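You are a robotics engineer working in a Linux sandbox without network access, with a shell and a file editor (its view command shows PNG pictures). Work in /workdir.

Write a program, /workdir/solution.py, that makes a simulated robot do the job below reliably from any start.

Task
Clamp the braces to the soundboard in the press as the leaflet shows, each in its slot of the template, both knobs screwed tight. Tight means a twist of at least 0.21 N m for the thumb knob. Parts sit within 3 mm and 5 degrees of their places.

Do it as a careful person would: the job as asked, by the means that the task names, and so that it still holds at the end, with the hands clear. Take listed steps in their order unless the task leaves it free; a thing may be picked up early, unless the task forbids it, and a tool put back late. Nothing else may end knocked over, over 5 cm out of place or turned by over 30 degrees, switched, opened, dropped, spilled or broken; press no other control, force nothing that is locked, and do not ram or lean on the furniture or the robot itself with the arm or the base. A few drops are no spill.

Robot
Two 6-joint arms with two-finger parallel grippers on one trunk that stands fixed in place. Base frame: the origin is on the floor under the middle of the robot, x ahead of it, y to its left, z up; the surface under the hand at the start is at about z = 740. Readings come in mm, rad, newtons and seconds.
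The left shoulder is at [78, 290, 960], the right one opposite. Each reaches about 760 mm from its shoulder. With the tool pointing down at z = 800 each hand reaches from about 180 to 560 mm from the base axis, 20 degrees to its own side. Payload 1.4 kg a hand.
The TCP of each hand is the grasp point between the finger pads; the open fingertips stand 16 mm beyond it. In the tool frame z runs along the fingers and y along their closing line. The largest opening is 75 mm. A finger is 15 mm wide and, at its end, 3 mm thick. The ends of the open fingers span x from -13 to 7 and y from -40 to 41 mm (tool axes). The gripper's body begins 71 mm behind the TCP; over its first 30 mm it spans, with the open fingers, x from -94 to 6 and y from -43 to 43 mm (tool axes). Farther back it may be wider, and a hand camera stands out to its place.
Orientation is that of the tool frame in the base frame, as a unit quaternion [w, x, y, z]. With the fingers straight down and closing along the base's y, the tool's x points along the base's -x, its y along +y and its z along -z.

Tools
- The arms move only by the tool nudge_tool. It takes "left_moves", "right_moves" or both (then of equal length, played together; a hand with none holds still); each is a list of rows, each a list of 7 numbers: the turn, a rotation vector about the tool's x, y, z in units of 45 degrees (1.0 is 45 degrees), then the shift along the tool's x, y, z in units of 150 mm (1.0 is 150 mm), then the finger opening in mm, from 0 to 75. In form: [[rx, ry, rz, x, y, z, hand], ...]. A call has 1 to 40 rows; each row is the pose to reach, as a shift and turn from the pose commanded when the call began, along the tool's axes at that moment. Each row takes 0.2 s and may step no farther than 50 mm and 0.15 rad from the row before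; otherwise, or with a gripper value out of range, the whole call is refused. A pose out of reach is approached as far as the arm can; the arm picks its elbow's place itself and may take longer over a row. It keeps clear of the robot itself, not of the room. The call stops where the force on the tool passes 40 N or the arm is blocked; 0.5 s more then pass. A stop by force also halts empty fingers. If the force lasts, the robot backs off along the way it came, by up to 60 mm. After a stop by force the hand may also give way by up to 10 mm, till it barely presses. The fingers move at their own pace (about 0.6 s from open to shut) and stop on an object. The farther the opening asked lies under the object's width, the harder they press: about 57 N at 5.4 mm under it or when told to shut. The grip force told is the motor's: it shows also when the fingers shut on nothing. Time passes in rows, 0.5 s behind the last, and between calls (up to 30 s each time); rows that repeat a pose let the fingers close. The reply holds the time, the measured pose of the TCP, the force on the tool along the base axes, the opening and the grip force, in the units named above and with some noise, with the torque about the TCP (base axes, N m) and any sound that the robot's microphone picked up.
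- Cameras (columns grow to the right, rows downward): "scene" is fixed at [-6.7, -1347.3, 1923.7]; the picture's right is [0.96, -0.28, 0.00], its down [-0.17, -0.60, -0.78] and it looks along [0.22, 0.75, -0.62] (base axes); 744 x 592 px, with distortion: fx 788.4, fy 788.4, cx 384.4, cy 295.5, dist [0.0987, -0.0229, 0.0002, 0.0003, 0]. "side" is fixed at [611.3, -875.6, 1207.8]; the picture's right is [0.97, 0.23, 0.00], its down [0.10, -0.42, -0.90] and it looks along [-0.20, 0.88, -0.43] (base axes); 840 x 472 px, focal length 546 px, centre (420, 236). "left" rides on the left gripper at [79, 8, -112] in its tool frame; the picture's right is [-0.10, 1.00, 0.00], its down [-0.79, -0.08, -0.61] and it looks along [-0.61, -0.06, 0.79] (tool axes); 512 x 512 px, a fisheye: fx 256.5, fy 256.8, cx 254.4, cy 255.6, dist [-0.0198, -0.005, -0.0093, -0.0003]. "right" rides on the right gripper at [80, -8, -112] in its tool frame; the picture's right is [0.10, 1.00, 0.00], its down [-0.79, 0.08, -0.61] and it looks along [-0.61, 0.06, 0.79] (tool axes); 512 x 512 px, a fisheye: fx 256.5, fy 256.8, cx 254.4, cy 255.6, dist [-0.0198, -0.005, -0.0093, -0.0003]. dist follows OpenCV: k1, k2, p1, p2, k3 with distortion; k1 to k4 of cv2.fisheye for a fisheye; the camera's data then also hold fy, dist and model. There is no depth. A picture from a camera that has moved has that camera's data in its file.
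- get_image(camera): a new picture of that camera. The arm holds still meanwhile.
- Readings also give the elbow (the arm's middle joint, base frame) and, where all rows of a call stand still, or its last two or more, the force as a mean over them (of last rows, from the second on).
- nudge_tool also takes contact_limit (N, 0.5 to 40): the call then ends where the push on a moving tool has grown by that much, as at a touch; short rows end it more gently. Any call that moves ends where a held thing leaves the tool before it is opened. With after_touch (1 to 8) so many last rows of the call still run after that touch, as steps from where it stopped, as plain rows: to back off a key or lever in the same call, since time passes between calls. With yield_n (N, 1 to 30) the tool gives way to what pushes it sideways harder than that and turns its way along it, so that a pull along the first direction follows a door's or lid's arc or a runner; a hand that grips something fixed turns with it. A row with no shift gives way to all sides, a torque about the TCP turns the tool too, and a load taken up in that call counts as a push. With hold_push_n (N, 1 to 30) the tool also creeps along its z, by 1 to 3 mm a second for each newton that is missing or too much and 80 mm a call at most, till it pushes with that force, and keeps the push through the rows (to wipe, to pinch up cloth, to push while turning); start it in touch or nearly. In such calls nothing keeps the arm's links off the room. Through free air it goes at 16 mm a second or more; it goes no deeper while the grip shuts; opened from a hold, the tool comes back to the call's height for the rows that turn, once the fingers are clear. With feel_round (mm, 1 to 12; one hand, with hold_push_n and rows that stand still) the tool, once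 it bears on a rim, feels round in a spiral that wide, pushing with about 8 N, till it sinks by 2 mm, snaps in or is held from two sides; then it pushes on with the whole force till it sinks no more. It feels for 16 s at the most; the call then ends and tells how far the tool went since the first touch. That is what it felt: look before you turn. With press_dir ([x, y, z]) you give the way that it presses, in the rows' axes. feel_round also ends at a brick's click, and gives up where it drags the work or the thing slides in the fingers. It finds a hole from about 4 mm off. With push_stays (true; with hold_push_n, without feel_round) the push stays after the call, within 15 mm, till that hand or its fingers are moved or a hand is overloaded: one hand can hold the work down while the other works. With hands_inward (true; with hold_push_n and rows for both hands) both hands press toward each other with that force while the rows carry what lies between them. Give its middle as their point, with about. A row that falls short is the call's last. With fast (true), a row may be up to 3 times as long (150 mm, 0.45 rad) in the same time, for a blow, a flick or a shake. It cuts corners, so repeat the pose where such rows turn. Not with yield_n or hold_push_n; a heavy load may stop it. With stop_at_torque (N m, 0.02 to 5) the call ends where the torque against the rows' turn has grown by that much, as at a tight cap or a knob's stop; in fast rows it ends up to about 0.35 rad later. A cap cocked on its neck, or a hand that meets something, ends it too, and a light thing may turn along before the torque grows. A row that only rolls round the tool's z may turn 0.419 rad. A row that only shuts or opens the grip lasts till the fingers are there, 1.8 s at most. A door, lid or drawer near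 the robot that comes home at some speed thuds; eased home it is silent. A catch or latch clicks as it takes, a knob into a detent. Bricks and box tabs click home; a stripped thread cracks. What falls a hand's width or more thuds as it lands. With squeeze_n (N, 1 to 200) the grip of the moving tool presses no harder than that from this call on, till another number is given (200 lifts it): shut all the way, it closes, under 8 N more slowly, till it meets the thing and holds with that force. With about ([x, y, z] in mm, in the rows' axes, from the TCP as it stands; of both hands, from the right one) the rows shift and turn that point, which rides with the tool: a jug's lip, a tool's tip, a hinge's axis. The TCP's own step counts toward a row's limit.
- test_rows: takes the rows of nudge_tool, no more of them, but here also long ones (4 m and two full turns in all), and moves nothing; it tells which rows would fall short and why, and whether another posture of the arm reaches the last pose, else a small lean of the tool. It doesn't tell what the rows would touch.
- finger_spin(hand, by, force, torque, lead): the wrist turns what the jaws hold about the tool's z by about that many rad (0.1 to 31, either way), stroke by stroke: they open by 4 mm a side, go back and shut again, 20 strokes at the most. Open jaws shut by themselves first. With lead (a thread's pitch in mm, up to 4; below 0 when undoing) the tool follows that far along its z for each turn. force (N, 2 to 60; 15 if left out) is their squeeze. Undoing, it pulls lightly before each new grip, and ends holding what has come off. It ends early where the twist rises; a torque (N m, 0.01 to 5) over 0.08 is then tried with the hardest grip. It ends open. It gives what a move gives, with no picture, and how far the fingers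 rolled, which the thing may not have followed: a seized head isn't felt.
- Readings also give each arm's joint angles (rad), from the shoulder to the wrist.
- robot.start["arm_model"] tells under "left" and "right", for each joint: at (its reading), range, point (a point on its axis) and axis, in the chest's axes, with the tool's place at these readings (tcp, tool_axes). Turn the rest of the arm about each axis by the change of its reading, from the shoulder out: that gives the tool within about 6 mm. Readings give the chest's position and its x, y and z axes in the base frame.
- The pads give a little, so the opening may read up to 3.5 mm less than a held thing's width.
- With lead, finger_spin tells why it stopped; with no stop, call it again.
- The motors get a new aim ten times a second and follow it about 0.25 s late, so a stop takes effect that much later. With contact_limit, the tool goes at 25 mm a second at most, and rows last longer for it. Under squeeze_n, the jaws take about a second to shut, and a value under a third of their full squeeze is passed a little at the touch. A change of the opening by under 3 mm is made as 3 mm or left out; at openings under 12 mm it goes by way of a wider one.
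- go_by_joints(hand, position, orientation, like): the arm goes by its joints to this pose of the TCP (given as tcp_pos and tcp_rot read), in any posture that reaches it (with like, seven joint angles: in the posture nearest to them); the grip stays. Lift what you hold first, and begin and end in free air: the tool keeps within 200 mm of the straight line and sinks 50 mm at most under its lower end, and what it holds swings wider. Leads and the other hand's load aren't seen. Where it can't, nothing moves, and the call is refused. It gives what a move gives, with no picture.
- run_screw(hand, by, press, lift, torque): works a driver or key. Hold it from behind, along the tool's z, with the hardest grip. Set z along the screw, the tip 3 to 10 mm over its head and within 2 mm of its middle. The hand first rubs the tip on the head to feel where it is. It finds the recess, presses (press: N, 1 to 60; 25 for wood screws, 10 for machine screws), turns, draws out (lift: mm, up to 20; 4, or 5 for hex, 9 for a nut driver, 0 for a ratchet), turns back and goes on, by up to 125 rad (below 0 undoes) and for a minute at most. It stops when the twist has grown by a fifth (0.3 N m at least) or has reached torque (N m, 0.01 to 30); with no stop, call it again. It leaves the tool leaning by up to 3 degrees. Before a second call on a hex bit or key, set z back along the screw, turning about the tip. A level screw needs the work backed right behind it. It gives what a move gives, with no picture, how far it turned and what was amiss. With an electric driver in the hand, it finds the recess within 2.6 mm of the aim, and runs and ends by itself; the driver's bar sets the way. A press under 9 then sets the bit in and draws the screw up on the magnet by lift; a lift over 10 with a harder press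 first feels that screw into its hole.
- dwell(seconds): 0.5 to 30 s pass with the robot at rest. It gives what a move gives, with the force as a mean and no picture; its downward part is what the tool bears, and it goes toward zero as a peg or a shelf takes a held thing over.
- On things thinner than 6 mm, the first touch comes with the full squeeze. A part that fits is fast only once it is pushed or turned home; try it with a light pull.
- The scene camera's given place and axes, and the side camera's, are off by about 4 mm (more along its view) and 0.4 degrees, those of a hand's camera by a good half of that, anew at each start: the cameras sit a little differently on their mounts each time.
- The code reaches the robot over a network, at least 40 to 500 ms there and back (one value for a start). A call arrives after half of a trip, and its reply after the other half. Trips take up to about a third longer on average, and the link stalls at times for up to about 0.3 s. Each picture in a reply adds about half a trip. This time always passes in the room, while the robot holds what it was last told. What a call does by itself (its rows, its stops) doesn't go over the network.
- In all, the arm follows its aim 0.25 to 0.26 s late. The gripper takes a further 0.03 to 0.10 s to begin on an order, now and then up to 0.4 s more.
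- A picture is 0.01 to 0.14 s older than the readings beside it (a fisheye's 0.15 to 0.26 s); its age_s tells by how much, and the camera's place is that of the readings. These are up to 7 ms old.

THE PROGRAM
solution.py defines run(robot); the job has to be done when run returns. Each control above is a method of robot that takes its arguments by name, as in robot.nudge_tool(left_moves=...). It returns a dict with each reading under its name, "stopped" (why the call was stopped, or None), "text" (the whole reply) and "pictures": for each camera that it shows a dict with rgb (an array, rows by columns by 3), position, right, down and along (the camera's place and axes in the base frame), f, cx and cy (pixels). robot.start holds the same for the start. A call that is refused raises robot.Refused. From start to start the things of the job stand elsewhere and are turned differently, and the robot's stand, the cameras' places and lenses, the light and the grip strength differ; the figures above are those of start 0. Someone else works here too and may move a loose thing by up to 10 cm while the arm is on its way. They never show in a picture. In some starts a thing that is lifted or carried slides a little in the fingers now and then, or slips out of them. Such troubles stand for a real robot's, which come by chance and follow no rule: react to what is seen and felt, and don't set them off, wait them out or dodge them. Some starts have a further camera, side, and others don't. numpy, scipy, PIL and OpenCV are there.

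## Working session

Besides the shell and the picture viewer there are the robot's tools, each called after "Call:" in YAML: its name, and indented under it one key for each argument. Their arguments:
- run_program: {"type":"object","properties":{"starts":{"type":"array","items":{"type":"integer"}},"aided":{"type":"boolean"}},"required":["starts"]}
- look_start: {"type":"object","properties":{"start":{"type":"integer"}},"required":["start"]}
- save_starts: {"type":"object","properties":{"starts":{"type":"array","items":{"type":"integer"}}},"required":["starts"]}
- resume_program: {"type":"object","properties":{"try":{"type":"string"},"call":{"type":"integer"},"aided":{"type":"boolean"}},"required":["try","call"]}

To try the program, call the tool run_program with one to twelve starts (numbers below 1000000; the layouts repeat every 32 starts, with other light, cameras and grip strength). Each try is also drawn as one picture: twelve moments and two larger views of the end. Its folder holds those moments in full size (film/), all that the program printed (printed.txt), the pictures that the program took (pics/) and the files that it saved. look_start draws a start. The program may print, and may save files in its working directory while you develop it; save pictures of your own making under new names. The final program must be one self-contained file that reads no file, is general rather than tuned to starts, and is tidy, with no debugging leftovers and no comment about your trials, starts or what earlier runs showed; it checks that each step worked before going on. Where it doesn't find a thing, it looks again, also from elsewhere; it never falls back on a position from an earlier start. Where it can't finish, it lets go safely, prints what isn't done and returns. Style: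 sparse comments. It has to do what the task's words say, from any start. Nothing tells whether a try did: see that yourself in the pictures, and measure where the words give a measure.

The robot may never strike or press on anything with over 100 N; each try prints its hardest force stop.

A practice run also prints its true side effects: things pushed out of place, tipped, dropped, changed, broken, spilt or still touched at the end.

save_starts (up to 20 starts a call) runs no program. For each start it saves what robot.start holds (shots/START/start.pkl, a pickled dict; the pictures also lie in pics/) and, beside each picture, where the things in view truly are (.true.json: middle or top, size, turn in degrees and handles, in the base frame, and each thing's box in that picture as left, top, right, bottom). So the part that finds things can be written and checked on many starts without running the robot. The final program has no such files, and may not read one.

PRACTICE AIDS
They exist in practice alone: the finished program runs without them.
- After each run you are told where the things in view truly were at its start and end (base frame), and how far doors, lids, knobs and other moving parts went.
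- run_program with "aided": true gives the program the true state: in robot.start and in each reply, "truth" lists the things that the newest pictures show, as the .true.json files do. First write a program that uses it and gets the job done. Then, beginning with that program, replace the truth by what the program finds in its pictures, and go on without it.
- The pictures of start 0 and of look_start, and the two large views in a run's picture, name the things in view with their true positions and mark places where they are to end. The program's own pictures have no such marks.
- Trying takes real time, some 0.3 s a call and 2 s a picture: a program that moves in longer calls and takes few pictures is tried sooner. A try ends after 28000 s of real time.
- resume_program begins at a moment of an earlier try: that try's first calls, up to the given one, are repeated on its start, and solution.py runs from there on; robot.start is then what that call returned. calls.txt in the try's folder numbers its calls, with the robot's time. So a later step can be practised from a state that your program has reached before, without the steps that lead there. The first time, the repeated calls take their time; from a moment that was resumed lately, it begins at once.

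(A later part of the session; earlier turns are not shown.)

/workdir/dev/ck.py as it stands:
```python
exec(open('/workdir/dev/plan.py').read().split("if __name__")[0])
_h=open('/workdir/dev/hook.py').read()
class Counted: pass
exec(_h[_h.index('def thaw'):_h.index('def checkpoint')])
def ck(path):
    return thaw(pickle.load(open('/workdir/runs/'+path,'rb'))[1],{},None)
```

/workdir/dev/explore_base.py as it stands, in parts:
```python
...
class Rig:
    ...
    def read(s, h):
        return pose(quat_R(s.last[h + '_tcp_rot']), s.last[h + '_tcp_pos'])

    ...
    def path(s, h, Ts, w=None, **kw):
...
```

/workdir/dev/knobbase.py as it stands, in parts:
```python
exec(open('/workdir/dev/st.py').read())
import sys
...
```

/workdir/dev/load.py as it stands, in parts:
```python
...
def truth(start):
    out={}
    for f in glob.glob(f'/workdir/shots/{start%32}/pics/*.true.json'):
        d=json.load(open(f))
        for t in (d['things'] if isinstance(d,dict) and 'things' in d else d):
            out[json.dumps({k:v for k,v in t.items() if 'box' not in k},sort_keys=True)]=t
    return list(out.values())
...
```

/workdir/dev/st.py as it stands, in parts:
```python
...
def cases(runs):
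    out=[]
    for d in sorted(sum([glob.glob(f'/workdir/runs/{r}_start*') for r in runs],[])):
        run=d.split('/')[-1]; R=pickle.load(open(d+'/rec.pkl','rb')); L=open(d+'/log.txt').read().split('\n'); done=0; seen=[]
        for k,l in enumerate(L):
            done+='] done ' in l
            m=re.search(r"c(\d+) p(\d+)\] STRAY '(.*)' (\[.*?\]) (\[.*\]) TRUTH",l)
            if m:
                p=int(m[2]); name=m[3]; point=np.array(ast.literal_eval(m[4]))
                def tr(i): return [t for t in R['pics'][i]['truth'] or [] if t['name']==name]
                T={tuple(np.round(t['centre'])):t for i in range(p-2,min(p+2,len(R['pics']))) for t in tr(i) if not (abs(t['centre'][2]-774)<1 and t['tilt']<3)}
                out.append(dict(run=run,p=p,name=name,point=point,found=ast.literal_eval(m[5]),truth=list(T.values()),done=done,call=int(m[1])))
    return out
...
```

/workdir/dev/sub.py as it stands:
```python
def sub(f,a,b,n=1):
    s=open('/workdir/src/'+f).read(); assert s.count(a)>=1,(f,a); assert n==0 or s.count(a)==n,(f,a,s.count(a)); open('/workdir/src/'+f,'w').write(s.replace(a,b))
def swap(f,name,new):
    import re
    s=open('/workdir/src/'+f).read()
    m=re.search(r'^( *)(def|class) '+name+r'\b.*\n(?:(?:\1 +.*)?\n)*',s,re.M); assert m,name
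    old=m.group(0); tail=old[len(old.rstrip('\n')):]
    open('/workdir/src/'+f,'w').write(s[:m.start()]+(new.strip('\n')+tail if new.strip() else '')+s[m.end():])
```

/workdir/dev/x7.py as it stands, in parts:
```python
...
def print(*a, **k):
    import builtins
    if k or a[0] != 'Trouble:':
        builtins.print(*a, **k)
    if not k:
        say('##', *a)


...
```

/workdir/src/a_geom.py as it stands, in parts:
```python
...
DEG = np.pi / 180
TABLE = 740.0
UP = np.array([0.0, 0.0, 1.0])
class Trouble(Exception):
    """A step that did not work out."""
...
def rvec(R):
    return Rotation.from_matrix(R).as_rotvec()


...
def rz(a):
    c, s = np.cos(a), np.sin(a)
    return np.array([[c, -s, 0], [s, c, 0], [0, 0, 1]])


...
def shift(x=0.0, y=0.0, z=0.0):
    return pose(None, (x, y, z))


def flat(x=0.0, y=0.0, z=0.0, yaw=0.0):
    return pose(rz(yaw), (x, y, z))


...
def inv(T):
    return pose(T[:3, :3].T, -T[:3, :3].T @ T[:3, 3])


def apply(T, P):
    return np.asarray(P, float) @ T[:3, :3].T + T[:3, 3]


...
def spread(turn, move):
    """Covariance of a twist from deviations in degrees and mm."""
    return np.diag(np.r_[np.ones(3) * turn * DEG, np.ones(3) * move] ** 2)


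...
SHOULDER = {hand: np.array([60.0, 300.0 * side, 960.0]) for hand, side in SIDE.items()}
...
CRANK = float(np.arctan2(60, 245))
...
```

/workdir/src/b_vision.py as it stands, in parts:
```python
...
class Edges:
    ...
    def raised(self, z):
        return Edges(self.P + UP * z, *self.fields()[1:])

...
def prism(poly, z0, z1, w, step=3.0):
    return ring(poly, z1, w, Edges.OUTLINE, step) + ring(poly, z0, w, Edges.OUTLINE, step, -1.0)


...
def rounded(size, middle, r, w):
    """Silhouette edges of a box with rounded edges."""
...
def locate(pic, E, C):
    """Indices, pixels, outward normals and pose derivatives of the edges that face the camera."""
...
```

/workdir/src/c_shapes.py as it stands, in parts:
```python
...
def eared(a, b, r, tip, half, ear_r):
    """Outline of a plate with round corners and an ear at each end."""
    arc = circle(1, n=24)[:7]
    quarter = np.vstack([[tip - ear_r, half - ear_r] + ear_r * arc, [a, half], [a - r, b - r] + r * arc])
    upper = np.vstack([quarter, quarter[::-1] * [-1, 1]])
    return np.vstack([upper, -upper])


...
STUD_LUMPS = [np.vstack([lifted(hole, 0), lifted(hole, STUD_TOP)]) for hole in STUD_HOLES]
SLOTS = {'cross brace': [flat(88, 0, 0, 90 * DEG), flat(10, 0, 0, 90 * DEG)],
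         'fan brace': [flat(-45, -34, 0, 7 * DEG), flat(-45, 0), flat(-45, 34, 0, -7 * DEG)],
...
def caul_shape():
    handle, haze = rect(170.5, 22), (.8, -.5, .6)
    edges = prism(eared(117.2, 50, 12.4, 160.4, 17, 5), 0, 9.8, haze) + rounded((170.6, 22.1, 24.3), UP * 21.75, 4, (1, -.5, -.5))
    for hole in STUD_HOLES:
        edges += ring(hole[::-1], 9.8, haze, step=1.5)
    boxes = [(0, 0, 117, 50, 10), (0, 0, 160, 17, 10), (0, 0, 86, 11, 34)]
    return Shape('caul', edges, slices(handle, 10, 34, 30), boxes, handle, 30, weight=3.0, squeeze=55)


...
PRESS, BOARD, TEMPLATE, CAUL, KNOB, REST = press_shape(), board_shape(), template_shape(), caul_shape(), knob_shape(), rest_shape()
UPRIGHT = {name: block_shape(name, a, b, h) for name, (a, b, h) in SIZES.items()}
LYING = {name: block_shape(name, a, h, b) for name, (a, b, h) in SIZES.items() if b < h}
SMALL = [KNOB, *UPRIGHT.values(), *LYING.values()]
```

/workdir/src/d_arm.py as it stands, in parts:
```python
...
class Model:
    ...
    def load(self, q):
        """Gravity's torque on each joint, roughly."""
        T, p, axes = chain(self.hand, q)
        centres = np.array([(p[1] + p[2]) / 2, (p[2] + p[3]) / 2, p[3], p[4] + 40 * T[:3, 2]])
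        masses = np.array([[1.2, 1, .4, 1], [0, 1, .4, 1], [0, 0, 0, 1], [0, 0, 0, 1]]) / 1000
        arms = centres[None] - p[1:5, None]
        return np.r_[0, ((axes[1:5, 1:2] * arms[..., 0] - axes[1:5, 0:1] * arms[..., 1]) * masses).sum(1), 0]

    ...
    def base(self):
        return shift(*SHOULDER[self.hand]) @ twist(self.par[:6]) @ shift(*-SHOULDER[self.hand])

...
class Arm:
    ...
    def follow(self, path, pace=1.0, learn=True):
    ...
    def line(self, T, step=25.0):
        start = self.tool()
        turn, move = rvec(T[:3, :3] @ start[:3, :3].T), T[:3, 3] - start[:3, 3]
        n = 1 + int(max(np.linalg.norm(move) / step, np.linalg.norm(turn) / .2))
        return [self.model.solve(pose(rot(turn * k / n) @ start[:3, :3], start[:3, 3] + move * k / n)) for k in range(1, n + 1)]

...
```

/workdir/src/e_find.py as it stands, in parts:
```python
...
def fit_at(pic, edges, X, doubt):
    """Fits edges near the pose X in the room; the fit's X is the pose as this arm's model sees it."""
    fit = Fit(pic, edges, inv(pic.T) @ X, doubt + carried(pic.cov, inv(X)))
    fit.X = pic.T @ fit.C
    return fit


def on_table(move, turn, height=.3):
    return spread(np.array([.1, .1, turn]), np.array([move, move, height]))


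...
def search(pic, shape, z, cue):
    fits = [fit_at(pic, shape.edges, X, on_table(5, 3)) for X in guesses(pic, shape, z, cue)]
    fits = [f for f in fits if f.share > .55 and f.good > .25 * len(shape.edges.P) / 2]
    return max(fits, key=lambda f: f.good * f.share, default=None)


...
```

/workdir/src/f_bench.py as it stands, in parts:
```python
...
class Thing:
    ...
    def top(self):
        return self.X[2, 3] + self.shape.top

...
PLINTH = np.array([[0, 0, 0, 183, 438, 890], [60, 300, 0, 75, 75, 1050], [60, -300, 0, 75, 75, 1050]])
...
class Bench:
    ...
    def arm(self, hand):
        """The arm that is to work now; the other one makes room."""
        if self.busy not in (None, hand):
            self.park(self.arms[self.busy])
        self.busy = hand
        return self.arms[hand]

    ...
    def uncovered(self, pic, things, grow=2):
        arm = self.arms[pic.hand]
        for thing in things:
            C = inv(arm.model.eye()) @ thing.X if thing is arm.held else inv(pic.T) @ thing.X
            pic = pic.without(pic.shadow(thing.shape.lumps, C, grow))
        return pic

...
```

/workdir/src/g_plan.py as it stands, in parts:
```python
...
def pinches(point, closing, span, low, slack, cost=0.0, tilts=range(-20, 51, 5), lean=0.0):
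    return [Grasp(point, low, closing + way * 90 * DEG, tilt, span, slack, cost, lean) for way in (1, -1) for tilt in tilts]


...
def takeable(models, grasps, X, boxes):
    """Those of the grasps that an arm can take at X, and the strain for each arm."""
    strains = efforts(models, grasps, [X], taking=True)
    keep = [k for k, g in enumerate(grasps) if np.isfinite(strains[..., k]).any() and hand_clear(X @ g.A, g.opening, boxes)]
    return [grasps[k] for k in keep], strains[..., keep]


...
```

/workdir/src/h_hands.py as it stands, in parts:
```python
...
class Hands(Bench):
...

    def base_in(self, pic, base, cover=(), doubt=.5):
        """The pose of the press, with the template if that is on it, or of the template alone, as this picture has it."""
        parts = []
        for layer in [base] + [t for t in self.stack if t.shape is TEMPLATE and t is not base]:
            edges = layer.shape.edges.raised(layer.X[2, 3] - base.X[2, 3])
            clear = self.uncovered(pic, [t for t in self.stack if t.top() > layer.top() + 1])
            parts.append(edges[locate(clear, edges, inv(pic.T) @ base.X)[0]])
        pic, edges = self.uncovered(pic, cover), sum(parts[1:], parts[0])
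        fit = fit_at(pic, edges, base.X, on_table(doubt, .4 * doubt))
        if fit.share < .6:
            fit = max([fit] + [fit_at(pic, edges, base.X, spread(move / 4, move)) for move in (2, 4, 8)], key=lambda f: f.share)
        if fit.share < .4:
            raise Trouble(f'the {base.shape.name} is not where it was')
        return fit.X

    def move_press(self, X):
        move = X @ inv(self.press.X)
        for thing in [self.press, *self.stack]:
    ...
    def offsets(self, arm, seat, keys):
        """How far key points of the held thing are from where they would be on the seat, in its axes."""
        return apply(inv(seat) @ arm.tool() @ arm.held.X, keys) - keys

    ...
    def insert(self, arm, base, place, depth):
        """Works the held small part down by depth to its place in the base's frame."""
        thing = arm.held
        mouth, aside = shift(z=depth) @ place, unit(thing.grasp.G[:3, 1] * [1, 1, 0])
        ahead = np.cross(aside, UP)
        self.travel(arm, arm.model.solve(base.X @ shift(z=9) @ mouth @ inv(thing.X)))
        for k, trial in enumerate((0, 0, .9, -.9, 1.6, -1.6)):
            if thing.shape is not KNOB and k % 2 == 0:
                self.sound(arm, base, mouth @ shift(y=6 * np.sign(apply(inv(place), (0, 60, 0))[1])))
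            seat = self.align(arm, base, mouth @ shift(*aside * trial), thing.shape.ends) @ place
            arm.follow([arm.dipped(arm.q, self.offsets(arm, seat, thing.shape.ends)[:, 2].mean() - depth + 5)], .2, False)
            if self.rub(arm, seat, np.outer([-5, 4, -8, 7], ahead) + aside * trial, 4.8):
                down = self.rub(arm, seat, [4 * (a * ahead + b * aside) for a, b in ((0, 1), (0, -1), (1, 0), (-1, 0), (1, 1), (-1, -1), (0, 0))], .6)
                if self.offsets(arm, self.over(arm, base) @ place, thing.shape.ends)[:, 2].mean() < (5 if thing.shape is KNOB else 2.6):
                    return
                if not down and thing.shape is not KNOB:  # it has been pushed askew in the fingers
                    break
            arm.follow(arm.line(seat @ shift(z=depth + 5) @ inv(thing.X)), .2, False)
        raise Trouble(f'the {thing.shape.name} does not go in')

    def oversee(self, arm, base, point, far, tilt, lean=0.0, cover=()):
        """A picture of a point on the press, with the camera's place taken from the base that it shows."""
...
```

```bash
cd /workdir; python3 - <<'EOF'
exec(open('dev/sub.py').read())
sub('c_shapes.py',"""    edges = prism(eared(117.2, 50, 12.4, 160.4, 17, 5), 0, 9.8, haze) + rounded((170.6, 22.1, 24.3), UP * 21.75, 4, (1, -.5, -.5))
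""","""    edges = prism(eared(117.2, 50, 12.4, 160.4, 17, 5), 0, 9.8, haze) + CAUL_HANDLE
""")
sub('c_shapes.py',"""SLOTS = {'cross""","""CAUL_HANDLE = rounded((170.6, 22.1, 24.3), UP * 21.75, 4, (1, -.5, -.5))
SLOTS = {'cross""")
sub('c_shapes.py',"""SMALL = [KNOB, *UPRIGHT""","""LANDMARKS = {PRESS: PRESS.edges, TEMPLATE: TEMPLATE.edges, CAUL: CAUL_HANDLE}
SMALL = [KNOB, *UPRIGHT""")
swap('h_hands.py','base_in','''
    def base_in(self, pic, base, cover=(), doubt=.5):
        """The pose of the press or of the template, as this picture has it; the uppermost plate on it helps."""
        parts = []
        for layer in [base] + [t for t in self.stack if t.shape in LANDMARKS and t is not base][-1:]:
            edges = LANDMARKS[layer.shape].raised(layer.X[2, 3] - base.X[2, 3])
            clear = self.uncovered(pic, [t for t in self.stack if t.top() > layer.top() + 1])
            parts.append(edges[locate(clear, edges, inv(pic.T) @ base.X)[0]])
        pic, edges = self.uncovered(pic, cover), sum(parts[1:], parts[0])
        fit = fit_at(pic, edges, base.X, on_table(doubt, .4 * doubt))
        if fit.share < .75:
            wide = max((fit_at(pic, edges, base.X, spread(move / 4, move)) for move in (2, 4, 8)), key=lambda f: f.share)
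            fit = wide if wide.share > fit.share + .08 else fit
        if fit.share < .4:
            raise Trouble(f'the {base.shape.name} is not where it was')
        return fit.X
''')
sub('h_hands.py',"""            arm.follow(arm.line(seat @ shift(z=depth + 5) @ inv(thing.X)), .2, False)
""","""            arm.follow(arm.line(seat @ shift(z=depth + 5) @ inv(thing.X)), .2, False)
            if thing.shape is KNOB and self.offsets(arm, seat, thing.shape.ends)[:, 2].mean() < 4:  # the thread holds it
                return
""")
EOF
grep -n STUD_LUMPS src/*; cat > /tmp/a.py <<'EOF'
exec(open('/workdir/dev/st.py').read())
def rr(P): return np.linalg.norm(np.array(P[:2])-SHOULDER['left' if P[1]>0 else 'right'][:2])
R=[]
for s in range(32):
    for t in {tuple(np.round(t['centre'])):t for t in truth(s)}.values():
        if any(n in t['name'] for n in ('cross','fan','tail','knob')): R.append((round(rr(t['centre'])),t['name'][:5],s,np.round(t['centre'][:2]).tolist()))
R.sort(); print(len(R),R[-22:]); print('min x',sorted(r[3][0] for r in R)[:12]); print('y range',sorted(r[3][1] for r in R)[:6],sorted(r[3][1] for r in R)[-6:])
seen=set()
for d in sorted(glob.glob('/workdir/runs/0[234]*_start*')):
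    run=d.split('/')[-1]; s=int(run.split('start')[1])
    if run[:3] in ('041','042','043','044','045','046','047') or not os.path.exists(d+'/log.txt'): continue
    L=open(d+'/log.txt').read().split('\n')
    for k,l in enumerate(L):
        m=re.search(r'Trouble: the (?:fingers missed the )?(.*?)( is not where it was)?$',l)
        if m and ('missed' in l or m[2]) and (s,m[1]) not in seen:
            seen.add((s,m[1])); nxt=[x for x in L[k+1:k+30] if ' again ' in x or ' took ' in x][:2]
            print(run,l[:70],'|',[re.sub(r'\s+',' ',x[x.index(']')+2:])[:110] for x in nxt])
EOF
python3 /tmp/a.py | cut -c1-1500
```

```text
src/c_shapes.py:101:STUD_LUMPS = [np.vstack([lifted(hole, 0), lifted(hole, STUD_TOP)]) for hole in STUD_HOLES]
256 [(639, 'tail ', 0, [695.0, -229.0]), (640, 'fan b', 14, [699.0, -333.0]), (640, 'thumb', 17, [676.0, 473.0]), (641, 'cross', 31, [694.0, -206.0]), (641, 'thumb', 22, [701.0, 283.0]), (647, 'fan b', 4, [683.0, -476.0]), (651, 'fan b', 22, [705.0, -389.0]), (653, 'fan b', 13, [712.0, -261.0]), (653, 'tail ', 5, [712.0, -337.0]), (662, 'cross', 12, [707.0, -438.0]), (663, 'fan b', 8, [719.0, -224.0]), (668, 'cross', 25, [668.0, -577.0]), (668, 'fan b', 13, [715.0, -429.0]), (676, 'thumb', 8, [725.0, 181.0]), (681, 'fan b', 17, [734.0, -400.0]), (688, 'fan b', 8, [738.0, -417.0]), (693, 'fan b', 11, [753.0, -274.0]), (693, 'fan b', 16, [749.0, -224.0]), (694, 'tail ', 4, [751.0, -240.0]), (703, 'fan b', 1, [742.0, -472.0]), (707, 'cross', 30, [746.0, -471.0]), (716, 'fan b', 11, [758.0, -458.0])]
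min x [221.0, 227.0, 237.0, 244.0, 245.0, 254.0, 261.0, 265.0, 272.0, 273.0, 273.0, 275.0]
y range [-644.0, -644.0, -610.0, -603.0, -603.0, -587.0] [542.0, 565.0, 569.0, 573.0, 576.0, 620.0]
022_start1 [651s c351 p86] ## Trouble: the fan brace is not where it was | ['again fan brace [ 0. 0. 1.59 583.09 -44.43 771.18] [([586, -54, 774], 90, 0), ([742, -472, 748], -179, 0), ([6', 'again fan brace [ 0. 0. 1.59 583.09 -44.43 771.18] [([586, -54, 774], 90, 0), ([742, -472, 748], -179, 0), ([6']
022_start10 [508s c245 p60] ## Trouble: the fan brace is not where it was | ['again fan brace [ 0. 0. 1.69 512.31 43.37 766. ] [([398, -400, 748], -17, 0), ([522, 46, 777], -83, 83), ([591', 'again fan brace [ 0. 0. 1.69 512.31 43.37 766. ] [([398, -400, 748], -17, 0), ([522, 46, 777], -83, 83), ([591']
022_start15 [478s c277 p73] ## Trouble: the fan brace is not where it was | ['again fan brace [ 0. -0.01 1.72 521.73 -43.36 769.86] [([514, -51, 781], -83, 0), ([585, -460, 748], -109, 0),', 'again fan brace [ 0. -0.01 1.72 521.73 -43.36 769.86] [([514, -51, 781], -83, 0), ([585, -460, 748], -109, 0),']
022_start16 [436s c240 p61] ## Trouble: the fan brace is not where it was | ['again fan brace [ 0. 0. 1.71 567.5 -46.42 766. ] [([456, -495, 748], -173, 0), ([749, -224, 748], 61, 0), ([57', 'again fan brace [ 0. 0. 1.71 567.5 -46.42 766. ] [([456, -495, 748], -173, 0), ([749, -224, 748], 61, 0), ([57']
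022_start19 [546s c326 p72] ## Trouble: the fingers missed the cross brace | ['again cross brace [ -0. -0. 1.69 418.36 -572.15 739.87] [([353, -569, 748], 103, 0), ([534, 29, 774], -180, 0)', 'took cross brace right tilt 25 [ 0. 0. 12.43] span 9.0 width 7.9 calls 9']
022_start4 [1250s c632 p141] ## Trouble: the fan brace is not where it was | ['again fan brace [ -0.01 0. 1.57 588.5 -6.53 769.67] [([585, -4, 774], -90, 0), ([619, -5, 774], -83, 0), ([683', 'again fan brace [ -0.01 0. 1.57 588.5 -6.53 769.67] [([585, -4, 774], -90, 0), ([619, -5, 774], -83, 0), ([683']
022_start6 [548s c299 p79] ## Trouble: the fan brace is not where it was | ['again fan brace [ 0. 0. -1.45 567.66 -3.29 766. ] [([570, -4, 774], 97, 0), ([410, -444, 748], 131, 0), ([654,', 'again fan brace [ 0. 0. -1.45 567.66 -3.29 766. ] [([570, -4, 774], 97, 0), ([410, -444, 748], 131, 0), ([654,']
022_start9 [763s c391 p93] ## Trouble: the tail block is not where it was | ['again tail block [ -0.28 -0.02 -3.13 529.18 -61.83 768.36] [([535, -59, 774], -180, 0)]', 'again tail block [ -0.28 -0.02 -3.13 529.18 -61.83 768.36] [([535, -59, 774], -180, 0)]']
031_start13 [1966s c1065 p271] ## Trouble: the press is not where it was | ['again caul [ 0.04 -0. -1.58 394.47 -27.06 739.1 ] [([394, -26, 757], -90, 0)]', 'took @391,-58 lean 0 caul right tilt 50 [20. 0. 19.12] span 22 width 21.7 calls 12']
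031_start16 [236s c130 p38] ## Trouble: the cross brace is not where it was | ['again cross brace [ -0. 0. -3.14 515.52 -208.9 739.43] [([459, -562, 748], 20, 0), ([421, -224, 748], 179, 0)]', 'took @424,-219 lean 0 cross brace right tilt 5 [ 0. 0. 10.93] span 9.0 width 8.0 calls 8']
031_start19 [224s c119 p34] ## Trouble: the fingers missed the template | ['again template [ -0.01 -0. -0.02 455.51 -309.8 764.32] [([451, -310, 767], 179, 0)]', 'took @392,-275 lean 0 template right tilt 20 [-62. 32. 1.59] span 55.8 width 54.6 calls 9']
031_start19 [666s c352 p91] ## Trouble: the tail block is not where it was | ['again tail block [ -0. 0. 1.43 596.65 -278.92 740.1 ] [([543, -261, 748], -96, 0)]', 'took @548,-267 lean 0 tail block right tilt 20 [-3. 0. 12.09] span 16.0 width 14.8 calls 9']
031_start2 [576s c327 p88] ## Trouble: the caul is not where it was | ['again caul [ -0.02 -0.01 1.61 325.93 100.04 738.58] [([331, 99, 757], -88, 0)]', 'took @325,104 lean 0 caul left tilt 20 [ 0. 0. 17.59] span 22 width 21.8 calls 10']
031_start20 [618s c366 p83] ## Trouble: the fan brace is not where it was | ['again fan brace [ 0.06 0.03 -1.57 493.08 -54.16 769.01] [([520, -55, 774], -83, 0), ([500, -462, 743], -14, 90', 'again fan brace [ 0.06 0.03 -1.57 493.08 -54.16 769.01] [([520, -55, 774], -83, 0), ([500, -462, 743], -14, 90']
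031_start25 [246s c157 p47] ## Trouble: the cross brace is not where it was | ['again cross brace [ -0. -0. 1.42 671.76 -579.38 739.51] [([307, -328, 748], 149, 0), ([625, -623, 748], 80, 0)', 'took @303,-328 lean 0 cross brace right tilt 5 [ 0. 0. 10.93] span 9.0 width 8.0 calls 10']
031_start25 [897s c499 p139] ## Trouble: the caul is not where it was | ['again caul [ -0.1 -0.17 1.6 529.69 -103.88 801.72] [([536, -110, 806], 90, 1)]', 'took @526,-113 lean 0 caul right tilt -10 [ 0. 0. 16.84] span 22 width 21.7 calls 11']
031_start5 [1048s c459 p110] ## Trouble: the tail block is not where it was | ['again tail block [ -0. 0. -2.96 704.39 -350.69 740.01] [([712, -337, 748], 11, 0)]', 'took @692,-352 lean 0 tail block right tilt 40 [ 6. 0. 13.25] span 16.0 width 14.8 calls 11']
031_start8 [755s c367 p90] ## Trouble: the fan brace is not where it was | ['again fan brace [ -0. -0.01 -3.09 370.05 -447.53 740.84] [([719, -224, 748], -127, 0), ([388, -446, 748], -178', 'again fan brace [ -0. 0. -3.1 370.53 -444.96 739.81] [([719, -224, 748], -127, 0), ([388, -446, 748], -178, 19']
032_start2 [212s c118 p23] ## Trouble: the cross brace is not where it was | ['again cross brace [ 0. 0. 3.07 481.96 128.38 773. ] [([622, -290, 748], 20, 0), ([487, 128, 778], 179, 5)]', 'took @479,129 lean 0 cross brace left tilt 15 [ 0. 0. 11.73] span 9.0 width 8.0 calls 8']
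033_start33 [250s c150 p41] ## Trouble: the cross brace is not where it was | ['again cross brace [ -0. 0. 2.85 668.73 -311.84 740.83] [([693, -232, 748], 14, 0), ([733, -393, 748], 162, 0)]', 'took @673,-225 lean 0 cross brace right tilt 40 [15. 0. 13.25] span 9.0 width 7.8 calls 9']
033_start36 [552s c288 p73] ## Trouble: the fan brace is not where it was | ['again fan brace [ 0. 0. 1.75 617.84 -14.02 773. ] [([544, -301, 748], -5, 0), ([617, -12, 781], -80, 0), ([683', 'took @612,-20 lean 0 fan brace right tilt 45 [ 0. 0. 13.45] span 68.0 width 66.9 calls 11']
033_start37 [287s c172 p44] ## Trouble: the cross brace is not where it was | ['again cross brace [ 0. 0. 0.05 535.76 126.23 773. ] [([535, 126, 777], 180, 58), ([557, -489, 748], -129, 0)]', 'again cross brace [ -0. 0. 0.04 536.42 125.13 772.63] [([536, 126, 777], 180, 66), ([557, -489, 748], -129, 0)']
033_start41 [520s c301 p85] ## Trouble: the fan brace is not where it was | ['again fan brace [ 0. 0. 1.68 561.48 -10.09 773. ] [([569, -10, 778], -84, 6), ([645, -456, 748], 174, 0), ([66', 'again fan brace [ 0. 0. 1.68 561.48 -10.09 773. ] [([569, -10, 778], -84, 6), ([645, -456, 748], 174, 0), ([66']
033_start49 [744s c386 p88] ## Trouble: the fan brace is not where it was | ['again fan brace [ 0. 0. -1.54 578.91 -71.79 773. ] [([734, -400, 748], 70, 0), ([581, -61, 781], 93, 0), ([619', 'took @574,-74 lean 0 fan brace right tilt 30 [ 0. 0. 12.73] span 68.0 width 66.9 calls 12']
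033_start50 [94s c58 p17] ## Trouble: the fingers missed the soundboard | ['again soundboard [ -0.06 -0.02 -0.98 612.58 396.84 764.26] [([606, 395, 764], 124, 3)]', 'took @626,307 lean 0 soundboard left tilt 35 [ 84.82 -32.57 -1.99] span 55.5 width 54.8 calls 9']
033_start52 [180s c112 p36] ## Trouble: the cross brace is not where it was | ['again cross brace [ -0. 0. 2.22 278.85 -559.84 740.49] [([264, -570, 748], -52, 0), ([282, -259, 748], 150, 0)', 'took @269,-574 lean 0 cross brace right tilt 30 [ 0. 0. 12.73] span 9.0 width 7.8 calls 9']
033_start56 [310s c159 p46] ## Trouble: the cross brace is not where it was | ['again cross brace [ -0. -0. -3.08 533.7 19.63 773. ] [([392, -580, 748], -98, 0), ([536, 30, 777], 0, 61)]', 'again cross brace [ -0. -0. -3.08 533.7 19.63 773. ] [([392, -580, 748], -98, 0), ([536, 30, 777], 0, 61)]']
033_start57 [472s c253 p68] ## Trouble: the fingers missed the template | []
033_start59 [795s c442 p113] ## Trouble: the tail block is not where it was | ['again tail block [ -0. 0. 2.89 676.74 -299.78 741.17] [([612, -255, 748], 168, 0)]', 'took @606,-267 lean 0 tail block right tilt 25 [ 3. 0. 12.43] span 16.0 width 14.9 calls 9']
035_start75 [289s c156 p13] ## Trouble: the caul is not where it was | ['again caul [ 0. -0. -1.59 467.83 97.88 740.42] [([471, 103, 757], -90, 0)]', 'took @466,108 lean 0 caul left tilt 50 [ 0. -0.72 25.99] span 24.5 width 22.2 calls 8']
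035_start75 [797s c429 p71] ## Trouble: the press is not where it was | ['again caul [ 0.01 -0.3 1.14 522.17 65.92 781.5 ] [([519, 70, 796], -113, 16)]', 'took @520,84 lean 0 caul left tilt 45 [20. 0.67 25.83] span 24.5 width 22.5 calls 10']
037_start100 [299s c144 p45] ## Trouble: the cross brace is not where it was | ['again cross brace [ -0. 0. 1.46 473.11 -461.87 741.65] [([489, -515, 748], -96, 0), ([398, -472, 748], 100, 0)', 'took @401,-481 lean 0 cross brace right tilt 5 [ 0. 0. 10.93] span 9.0 width 8.1 calls 11']
037_start107 [1748s c932 p146] ## Trouble: the press is not where it was | []
037_start109 [272s c151 p43] ## Trouble: the cross brace is not where it was | ['again cross brace [ -0. -0. 2.49 475.13 -538.7 740.55] [([652, -300, 748], 81, 0), ([417, -498, 748], -37, 0)]', 'took @407,-502 lean 0 cross brace right tilt 25 [ 0. 0. 12.43] span 9.0 width 7.8 calls 8']
037_start109 [809s c437 p120] ## Trouble: the fingers missed the fan brace | ['again fan brace [ -0. -0. 2.39 708.22 -267.71 740.24] [([591, -54, 781], -89, 0), ([619, -54, 774], 97, 0), ([', 'again fan brace [ -0. 0. 2.34 712.14 -264.83 740.91] [([591, -54, 781], -89, 0), ([619, -54, 774], 97, 0), ([7']
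037_start113 [1667s c960 p262] ## Trouble: the press is not where it was | ['again caul [ -0. 0.01 1.47 574.62 -24.68 785.58] [([577, -13, 799], -94, 0)]', 'took @518,480 lean 0 knob left tilt 35 [ 0. 0. 10.51] span 30 width 28.1 calls 10']
037_start121 [261s c154 p45] ## Trouble: the cross brace is not where it was | ['again cross brace [ -0. 0. 1.41 665.85 -577.03 741.21] [([307, -328, 748], 149, 0), ([606, -598, 748], 81, 0)]', 'took @306,-329 lean 0 cross brace right tilt 0 [ 0. 0. 10.5] span 9.0 width 8.0 calls 9']
037_start97 [361s c198 p53] ## Trouble: the fingers missed the cross brace | ['again cross brace [ -0. 0.01 -2.88 695.49 -219.92 739.87] [([640, -275, 748], 13, 0), ([585, 77, 774], 180, 0)', 'took @623,-270 lean 0 cross brace right tilt 40 [15. 0. 13.25] span 9.0 width 7.9 calls 10']
037_start97 [659s c377 p104] ## Trouble: the template is not where it was | ['again fan brace [ 0. 0. 0.35 452. -312. 740. ] [([585, -54, 774], 90, 0), ([456, -317, 748], -161, 0), ([618, ', 'took @447,-319 lean 0 fan brace right tilt 35 [10. 0. 13.01] span 7.0 width 5.8 calls 9']
040_start101 [270s c122 p39] ## Trouble: the cross brace is not where it was | ['again cross brace [ 0. -0. -3.06 409.69 -302. 740.19] [([457, -261, 748], 6, 0), ([557, -489, 748], -129, 0)]', 'took @451,-267 lean 0 cross brace right tilt 5 [ 0. 0. 10.93] span 9.0 width 8.0 calls 8']
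040_start128 [287s c175 p59] ## Trouble: the cross brace is not where it was | ['again cross brace [ -0. -0. 0.81 246.23 -255.32 740.38] [([244, -252, 748], 46, 0), ([368, -18, 744], 94, 90)]', 'took @368,-17 lean 0 cross brace left tilt 10 [0. 0. 4.34] span 16.0 width 14.9 calls 10']
040_start131 [248s c129 p39] ## Trouble: the fingers missed the template | ['again template [ -0.01 0. -0.04 457.54 -366.48 763.89] [([461, -361, 767], 178, 0)]', 'took @435,-334 lean 0 template right tilt 15 [-25. 32. 1.23] span 55.8 width 54.1 calls 10']
040_start135 [714s c415 p121] ## Trouble: the knob is not where it was | ['again knob [ 0. -0. 1.21 429.76 473.51 741.37] [([485, 71, 808], 39, 0), ([485, 546, 748], -65, 0)]', 'took @474,554 lean 0 knob left tilt 50 [ 0. 0. 11.12] span 30 width 29.4 calls 9']
040_start139 [631s c336 p87] ## Trouble: the fan brace is not where it was | ['again fan brace [ -0. 0. 2.61 736.69 -464.2 740.61] [([758, -458, 748], 149, 0), ([669, -5, 774], 97, 0), ([63', 'took @732,-459 lean 24 fan brace right tilt 48 [20. 0. 12.85] span 7.0 width 5.9 calls 10']
040_start140 [681s c431 p116] ## Trouble: the knob is not where it was | ['again knob [ 0. 0. -2.51 505.17 402.85 740.92] [([477, 412, 748], 31, 0), ([543, 199, 748], 21, 0)]', 'again knob [ 0. 0. -2.44 506.58 401.51 740.95] [([477, 412, 748], 31, 0), ([543, 199, 748], 21, 0)]']
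040_start142 [777s c406 p117] ## Trouble: the knob is not where it was | ['again knob [ 0. 0. -2.73 548.51 441.09 740.59] [([500, 483, 748], -161, 0), ([618, 501, 748], 32, 0)]', 'took @493,491 lean 0 knob left tilt 20 [0. 0. 9.59] span 30 width 29.9 calls 10']
048_start192 [335s c181 p59] ## Trouble: the cross brace is not where it was | ['again cross brace [ -0. 0. 0.81 245.57 -253.92 739.97] []']
048_start193 [394s c224 p63] ## Trouble: the fingers missed the cross brace | ['again cross brace [ 0. 0.01 -2.88 694.21 -220.22 739.94] []', 'took @645,-295 lean 0 cross brace right tilt 40 [15. 0. 13.25] span 9.0 width 7.8 calls 9']
048_start196 [830s c449 p117] ## Trouble: the fingers missed the tail block | ['again tail block [ 0. -0. 1.63 753.95 -243.65 740.48] []', 'again tail block [ -0. -0. 2.08 781.16 -254.46 740.52] []']
048_start203 [219s c110 p27] ## Trouble: the fingers missed the template | ['again template [ -0.01 0. 0.67 629.31 45.71 766.49] []', 'took @662,84 lean 0 template left tilt 50 [49. 0. 5.92] span 67.6 width 67.0 calls 10']
048_start203 [1208s c570 p141] ## Trouble: the knob is not where it was | ['again knob [ 0. 0. -2.4 417.38 463.43 740.26] []', 'took @402,376 lean 0 knob left tilt 0 [0. 0. 8.] span 30 width 27.9 calls 9']
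048_start209 [705s c359 p101] ## Trouble: the tail block is not where it was | ['again tail block [ -0. 0. 1.66 329.46 -308.44 740.74] []', 'took @374,-260 lean 0 tail block right tilt 25 [-6. 0. 12.43] span 16.0 width 14.8 calls 10']
048_start217 [418s c228 p66] ## Trouble: the fingers missed the cross brace | ['again cross brace [ -0. 0. 1.4 666.7 -576.55 740.62] []', 'again cross brace [ -0. 0.01 1.4 668.9 -658.33 741.71] []']
```

```bash
cd /workdir; sed -i '/^STUD_LUMPS/d' src/c_shapes.py; cat > dev/reach.py <<'EOF'
exec(open('/workdir/dev/st.py').read())
J=ck('048_start196/ck_5.pkl'); M=[J.arms['right'].model]
def rmax(shape,grasps,yaw,b=-15*DEG):
    lo,hi,best=560,800,None
    while hi-lo>2:
        r=(lo+hi)/2; X=flat(*(SHOULDER['right'][:2]+r*rz(b)[:2,0]),TABLE,b+yaw)
        g,s=takeable(M,grasps,X,PLINTH)
        if g: lo=r; best=g[0]
        else: hi=r
    return round(lo),best
def table(extra=lambda s:[]):
    for s in SMALL:
        out=[rmax(s,s.grasps+s.rough+extra(s),y*DEG) for y in range(0,180 if s is not KNOB else 15,15)]
        print(s.name[:5],s.top,[r for r,g in out])
if __name__=='__main__': table()
EOF
python3 dev/reach.py
```

```text
knob 17 [699]
cross 16 [729, 740, 749, 744, 721, 688, 671, 688, 721, 744, 749, 742]
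fan b 16 [712, 734, 751, 753, 738, 714, 714, 714, 738, 751, 751, 734]
tail  16 [704, 712, 718, 710, 693, 712, 718, 712, 693, 710, 718, 712]
cross 9 [729, 721, 701, 665, 614, 560, 560, 560, 612, 663, 699, 721]
fan b 7 [718, 712, 693, 659, 676, 693, 699, 693, 676, 658, 691, 712]
```

```bash
cd /workdir; cat > /tmp/a.py <<'EOF'
exec(open('/workdir/dev/st.py').read())
R,get=load('048_start196')
for s in R['sends']:
    if 441<=s['call']<=448:
        print(s['call'],'q0',(s['q0']/DEG).round(1),'bend',round((s['q'][2]-CRANK)/DEG,1))
        for a in s['aims']: print('      aim-q0',((a-s['q0'])/DEG).round(2))
        print('      got   ',((s['q']-s['q0'])/DEG).round(2), 'F',s['F'])
EOF
python3 /tmp/a.py
```

```text
442 q0 [ 5.2 72.1 32.4 25.3 92.7  2.6] bend 25.8
      aim-q0 [ 0.55  1.59  0.51 -1.14 -0.9  -0.03]
      aim-q0 [ 0.64  2.33  4.44 -5.78 -1.22 -0.04]
      aim-q0 [ 0.65  2.37  4.48 -5.86 -1.22 -0.04]
      aim-q0 [ 0.74  4.02  6.6  -9.59 -1.54 -0.06]
      aim-q0 [ 0.74  4.07  6.61 -9.66 -1.55 -0.06]
      aim-q0 [  0.83   6.39   7.39 -12.72  -1.86  -0.07]
      aim-q0 [  0.83   6.39   7.39 -12.72  -1.86  -0.07]
      aim-q0 [  0.83   6.39   7.39 -12.72  -1.86  -0.07]
      aim-q0 [  0.83   6.39   7.39 -12.72  -1.86  -0.07]
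      aim-q0 [  0.35   4.64   6.55 -11.49  -0.96  -0.07]
      aim-q0 [  0.35   4.64   6.55 -11.49  -0.96  -0.07]
      aim-q0 [  0.35   4.64   6.55 -11.49  -0.96  -0.07]
      got    [  0.37   5.01   7.2  -11.53  -0.71  -0.05] F [7.4, 0.9, -1.6]
443 q0 [ 5.5 77.1 39.6 13.8 92.   2.5] bend 26.4
      aim-q0 [ 0.05 -1.93 -0.45 -1.1  -0.04 -0.74]
      aim-q0 [ 0.05 -2.22 -0.45 -1.44 -0.04 -0.92]
      aim-q0 [ 0.05 -2.22 -0.45 -1.44 -0.04 -0.92]
      aim-q0 [ 0.05 -2.22 -0.45 -1.44 -0.04 -0.92]
      aim-q0 [ 0.05 -2.22 -0.45 -1.44 -0.04 -0.92]
      aim-q0 [ 0.05 -0.5  -0.45 -0.19 -0.04 -0.21]
      aim-q0 [ 0.05 -0.5  -0.45 -0.19 -0.04 -0.21]
      aim-q0 [ 0.05 -0.5  -0.45 -0.19 -0.04 -0.21]
      got    [ 0.05 -0.58  0.55 -0.78  0.02 -0.35] F [0.0, 0.7, -1.8]
444 q0 [ 5.6 76.5 40.1 13.  92.   2.2] bend 26.6
      aim-q0 [-0.43  1.57 -1.27 -0.97 -0.98  0.69]
      aim-q0 [-0.55  2.94 -2.04 -1.35 -1.24  1.05]
      aim-q0 [-0.55  2.94 -2.04 -1.35 -1.24  1.05]
      aim-q0 [-0.55  2.94 -2.04 -1.35 -1.24  1.05]
      aim-q0 [-0.55  2.94 -2.04 -1.35 -1.24  1.05]
      aim-q0 [-0.07  1.25 -1.23 -0.15 -0.31  0.36]
      aim-q0 [-0.07  1.25 -1.23 -0.15 -0.31  0.36]
      aim-q0 [-0.07  1.25 -1.23 -0.15 -0.31  0.36]
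      got    [-0.05  0.83  0.24 -0.93 -0.42  0.63] F [2.5, -0.3, -0.6]
445 q0 [ 5.5 77.4 40.4 12.1 91.6  2.8] bend 25.4
      aim-q0 [ 0.04 -0.06 -0.54  0.32  0.91 -0.71]
      aim-q0 [ 0.04 -0.06 -0.54  0.32  1.33 -1.  ]
      aim-q0 [ 0.04 -0.06 -0.54  0.32  1.33 -1.  ]
      aim-q0 [ 0.04 -0.06 -0.54  0.32  1.33 -1.  ]
      aim-q0 [ 0.04 -0.06 -0.54  0.32  1.33 -1.  ]
      aim-q0 [ 0.04 -0.06 -0.54  0.32  0.41 -0.34]
      aim-q0 [ 0.04 -0.06 -0.54  0.32  0.41 -0.34]
      aim-q0 [ 0.04 -0.06 -0.54  0.32  0.41 -0.34]
      got    [ 0.09  0.11 -1.21  0.4   0.46 -0.23] F [-5.3, 0.2, 0.1]
446 q0 [ 5.6 77.5 39.2 12.5 92.1  2.6] bend 24.5
      aim-q0 [ 0.04  1.7  -0.54  1.47  0.89 -0.06]
      aim-q0 [ 0.04  2.22 -0.54  1.78  1.2  -0.06]
      aim-q0 [ 0.04  2.22 -0.54  1.78  1.2  -0.06]
      aim-q0 [ 0.04  2.22 -0.54  1.78  1.2  -0.06]
      aim-q0 [ 0.04  2.22 -0.54  1.78  1.2  -0.06]
      aim-q0 [ 0.04  0.47 -0.54  0.65  0.29 -0.06]
      aim-q0 [ 0.04  0.47 -0.54  0.65  0.29 -0.06]
      aim-q0 [ 0.04  0.47 -0.54  0.65  0.29 -0.06]
      got    [-0.03 -0.   -0.92  0.63  0.12 -0.  ] F [1.5, 0.1, 0.0]
447 q0 [ 5.6 77.5 38.3 13.1 92.2  2.6] bend 24.9
      aim-q0 [ 0.04  1.86 -0.54  1.38  0.01 -0.73]
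      aim-q0 [ 0.04  2.73 -0.54  1.88  0.01 -0.99]
      aim-q0 [ 0.04  2.73 -0.54  1.88  0.01 -0.99]
      aim-q0 [ 0.04  2.73 -0.54  1.88  0.01 -0.99]
      aim-q0 [ 0.04  2.73 -0.54  1.88  0.01 -0.99]
      aim-q0 [ 0.04  0.92 -0.54  0.78  0.01 -0.33]
      aim-q0 [ 0.04  0.92 -0.54  0.78  0.01 -0.33]
      aim-q0 [ 0.04  0.92 -0.54  0.78  0.01 -0.33]
      got    [-0.06  0.74  0.38  0.3  -0.01 -0.28] F [1.5, 0.3, -1.6]
448 q0 [ 5.5 78.2 38.6 13.4 92.2  2.3] bend 24.9
      aim-q0 [ 0.09  0.18 -0.91  0.48  0.03 -0.05]
      aim-q0 [ 0.09  0.18 -0.91  0.48  0.03 -0.05]
      got    [ 0.05  0.   -0.01 -0.12  0.02 -0.  ] F [0.0, 0.1, -1.0]
```

```bash
cd /workdir; cat > /tmp/a.py <<'EOF'
__name__='x'
exec(open('/workdir/dev/reach.py').read())
def extra(shape):
    if shape is KNOB:
        return [g for a in range(0,180,15) for lean in (0,12,-12,20,-20) for g in pinches((0,0),a*DEG,30,8,14,3,range(44,57,4),lean)]
    length,width=np.ptp(shape.outline,axis=0).tolist(); short=length<70
    limit=np.arctan2(shape.top,width)/DEG-8
    G=[]
    for x in (-(length/2-7),0,length/2-7):
        for lean in range(-48,49,8):
            if abs(lean)<=limit: G+=pinches((x,0),90*DEG,width,(3+abs(lean)/5) if shape.top>10 else 1.5+abs(lean)/5,15 if shape.top>10 else 10,2,range(0,57,8),lean)
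    return G
table(extra)
for s,yaws in ((UPRIGHT['cross brace'],(90,75,60)),(UPRIGHT['tail block'],(0,45,60,75,90)),(KNOB,(0,))):
    for y in yaws:
        r,g=rmax(s,extra(s),y*DEG); print(s.name,y,r,g.tilt,round(np.linalg.norm(rvec(g.A[:3,:3]@g.G[:3,:3].T))/DEG),apply(g.G,(2,0,14)).round())
EOF
python3 /tmp/a.py
```

```text
knob 17 [704]
cross 16 [729, 755, 774, 776, 761, 740, 725, 740, 761, 776, 774, 755]
fan b 16 [718, 744, 764, 770, 757, 738, 725, 738, 757, 770, 764, 746]
tail  16 [704, 719, 723, 716, 693, 712, 718, 712, 693, 714, 723, 719]
cross 9 [729, 736, 731, 710, 672, 622, 601, 622, 672, 708, 731, 736]
fan b 7 [718, 719, 708, 682, 676, 693, 699, 693, 676, 680, 706, 719]
cross brace 90 725 16 48 [-37.   0.  16.]
cross brace 75 740 32 48 [-37.   0.  17.]
cross brace 60 761 40 48 [-37.   0.  17.]
tail block 0 704 48 8 [-13.   0.  10.]
tail block 45 716 48 24 [-13.   0.  13.]
tail block 60 691 48 24 [-13.   0.  13.]
tail block 75 656 40 24 [-13.   0.  13.]
tail block 90 637 16 24 [-13.   0.  11.]
knob 0 704 52 0 [ 0.  0. 13.]
```

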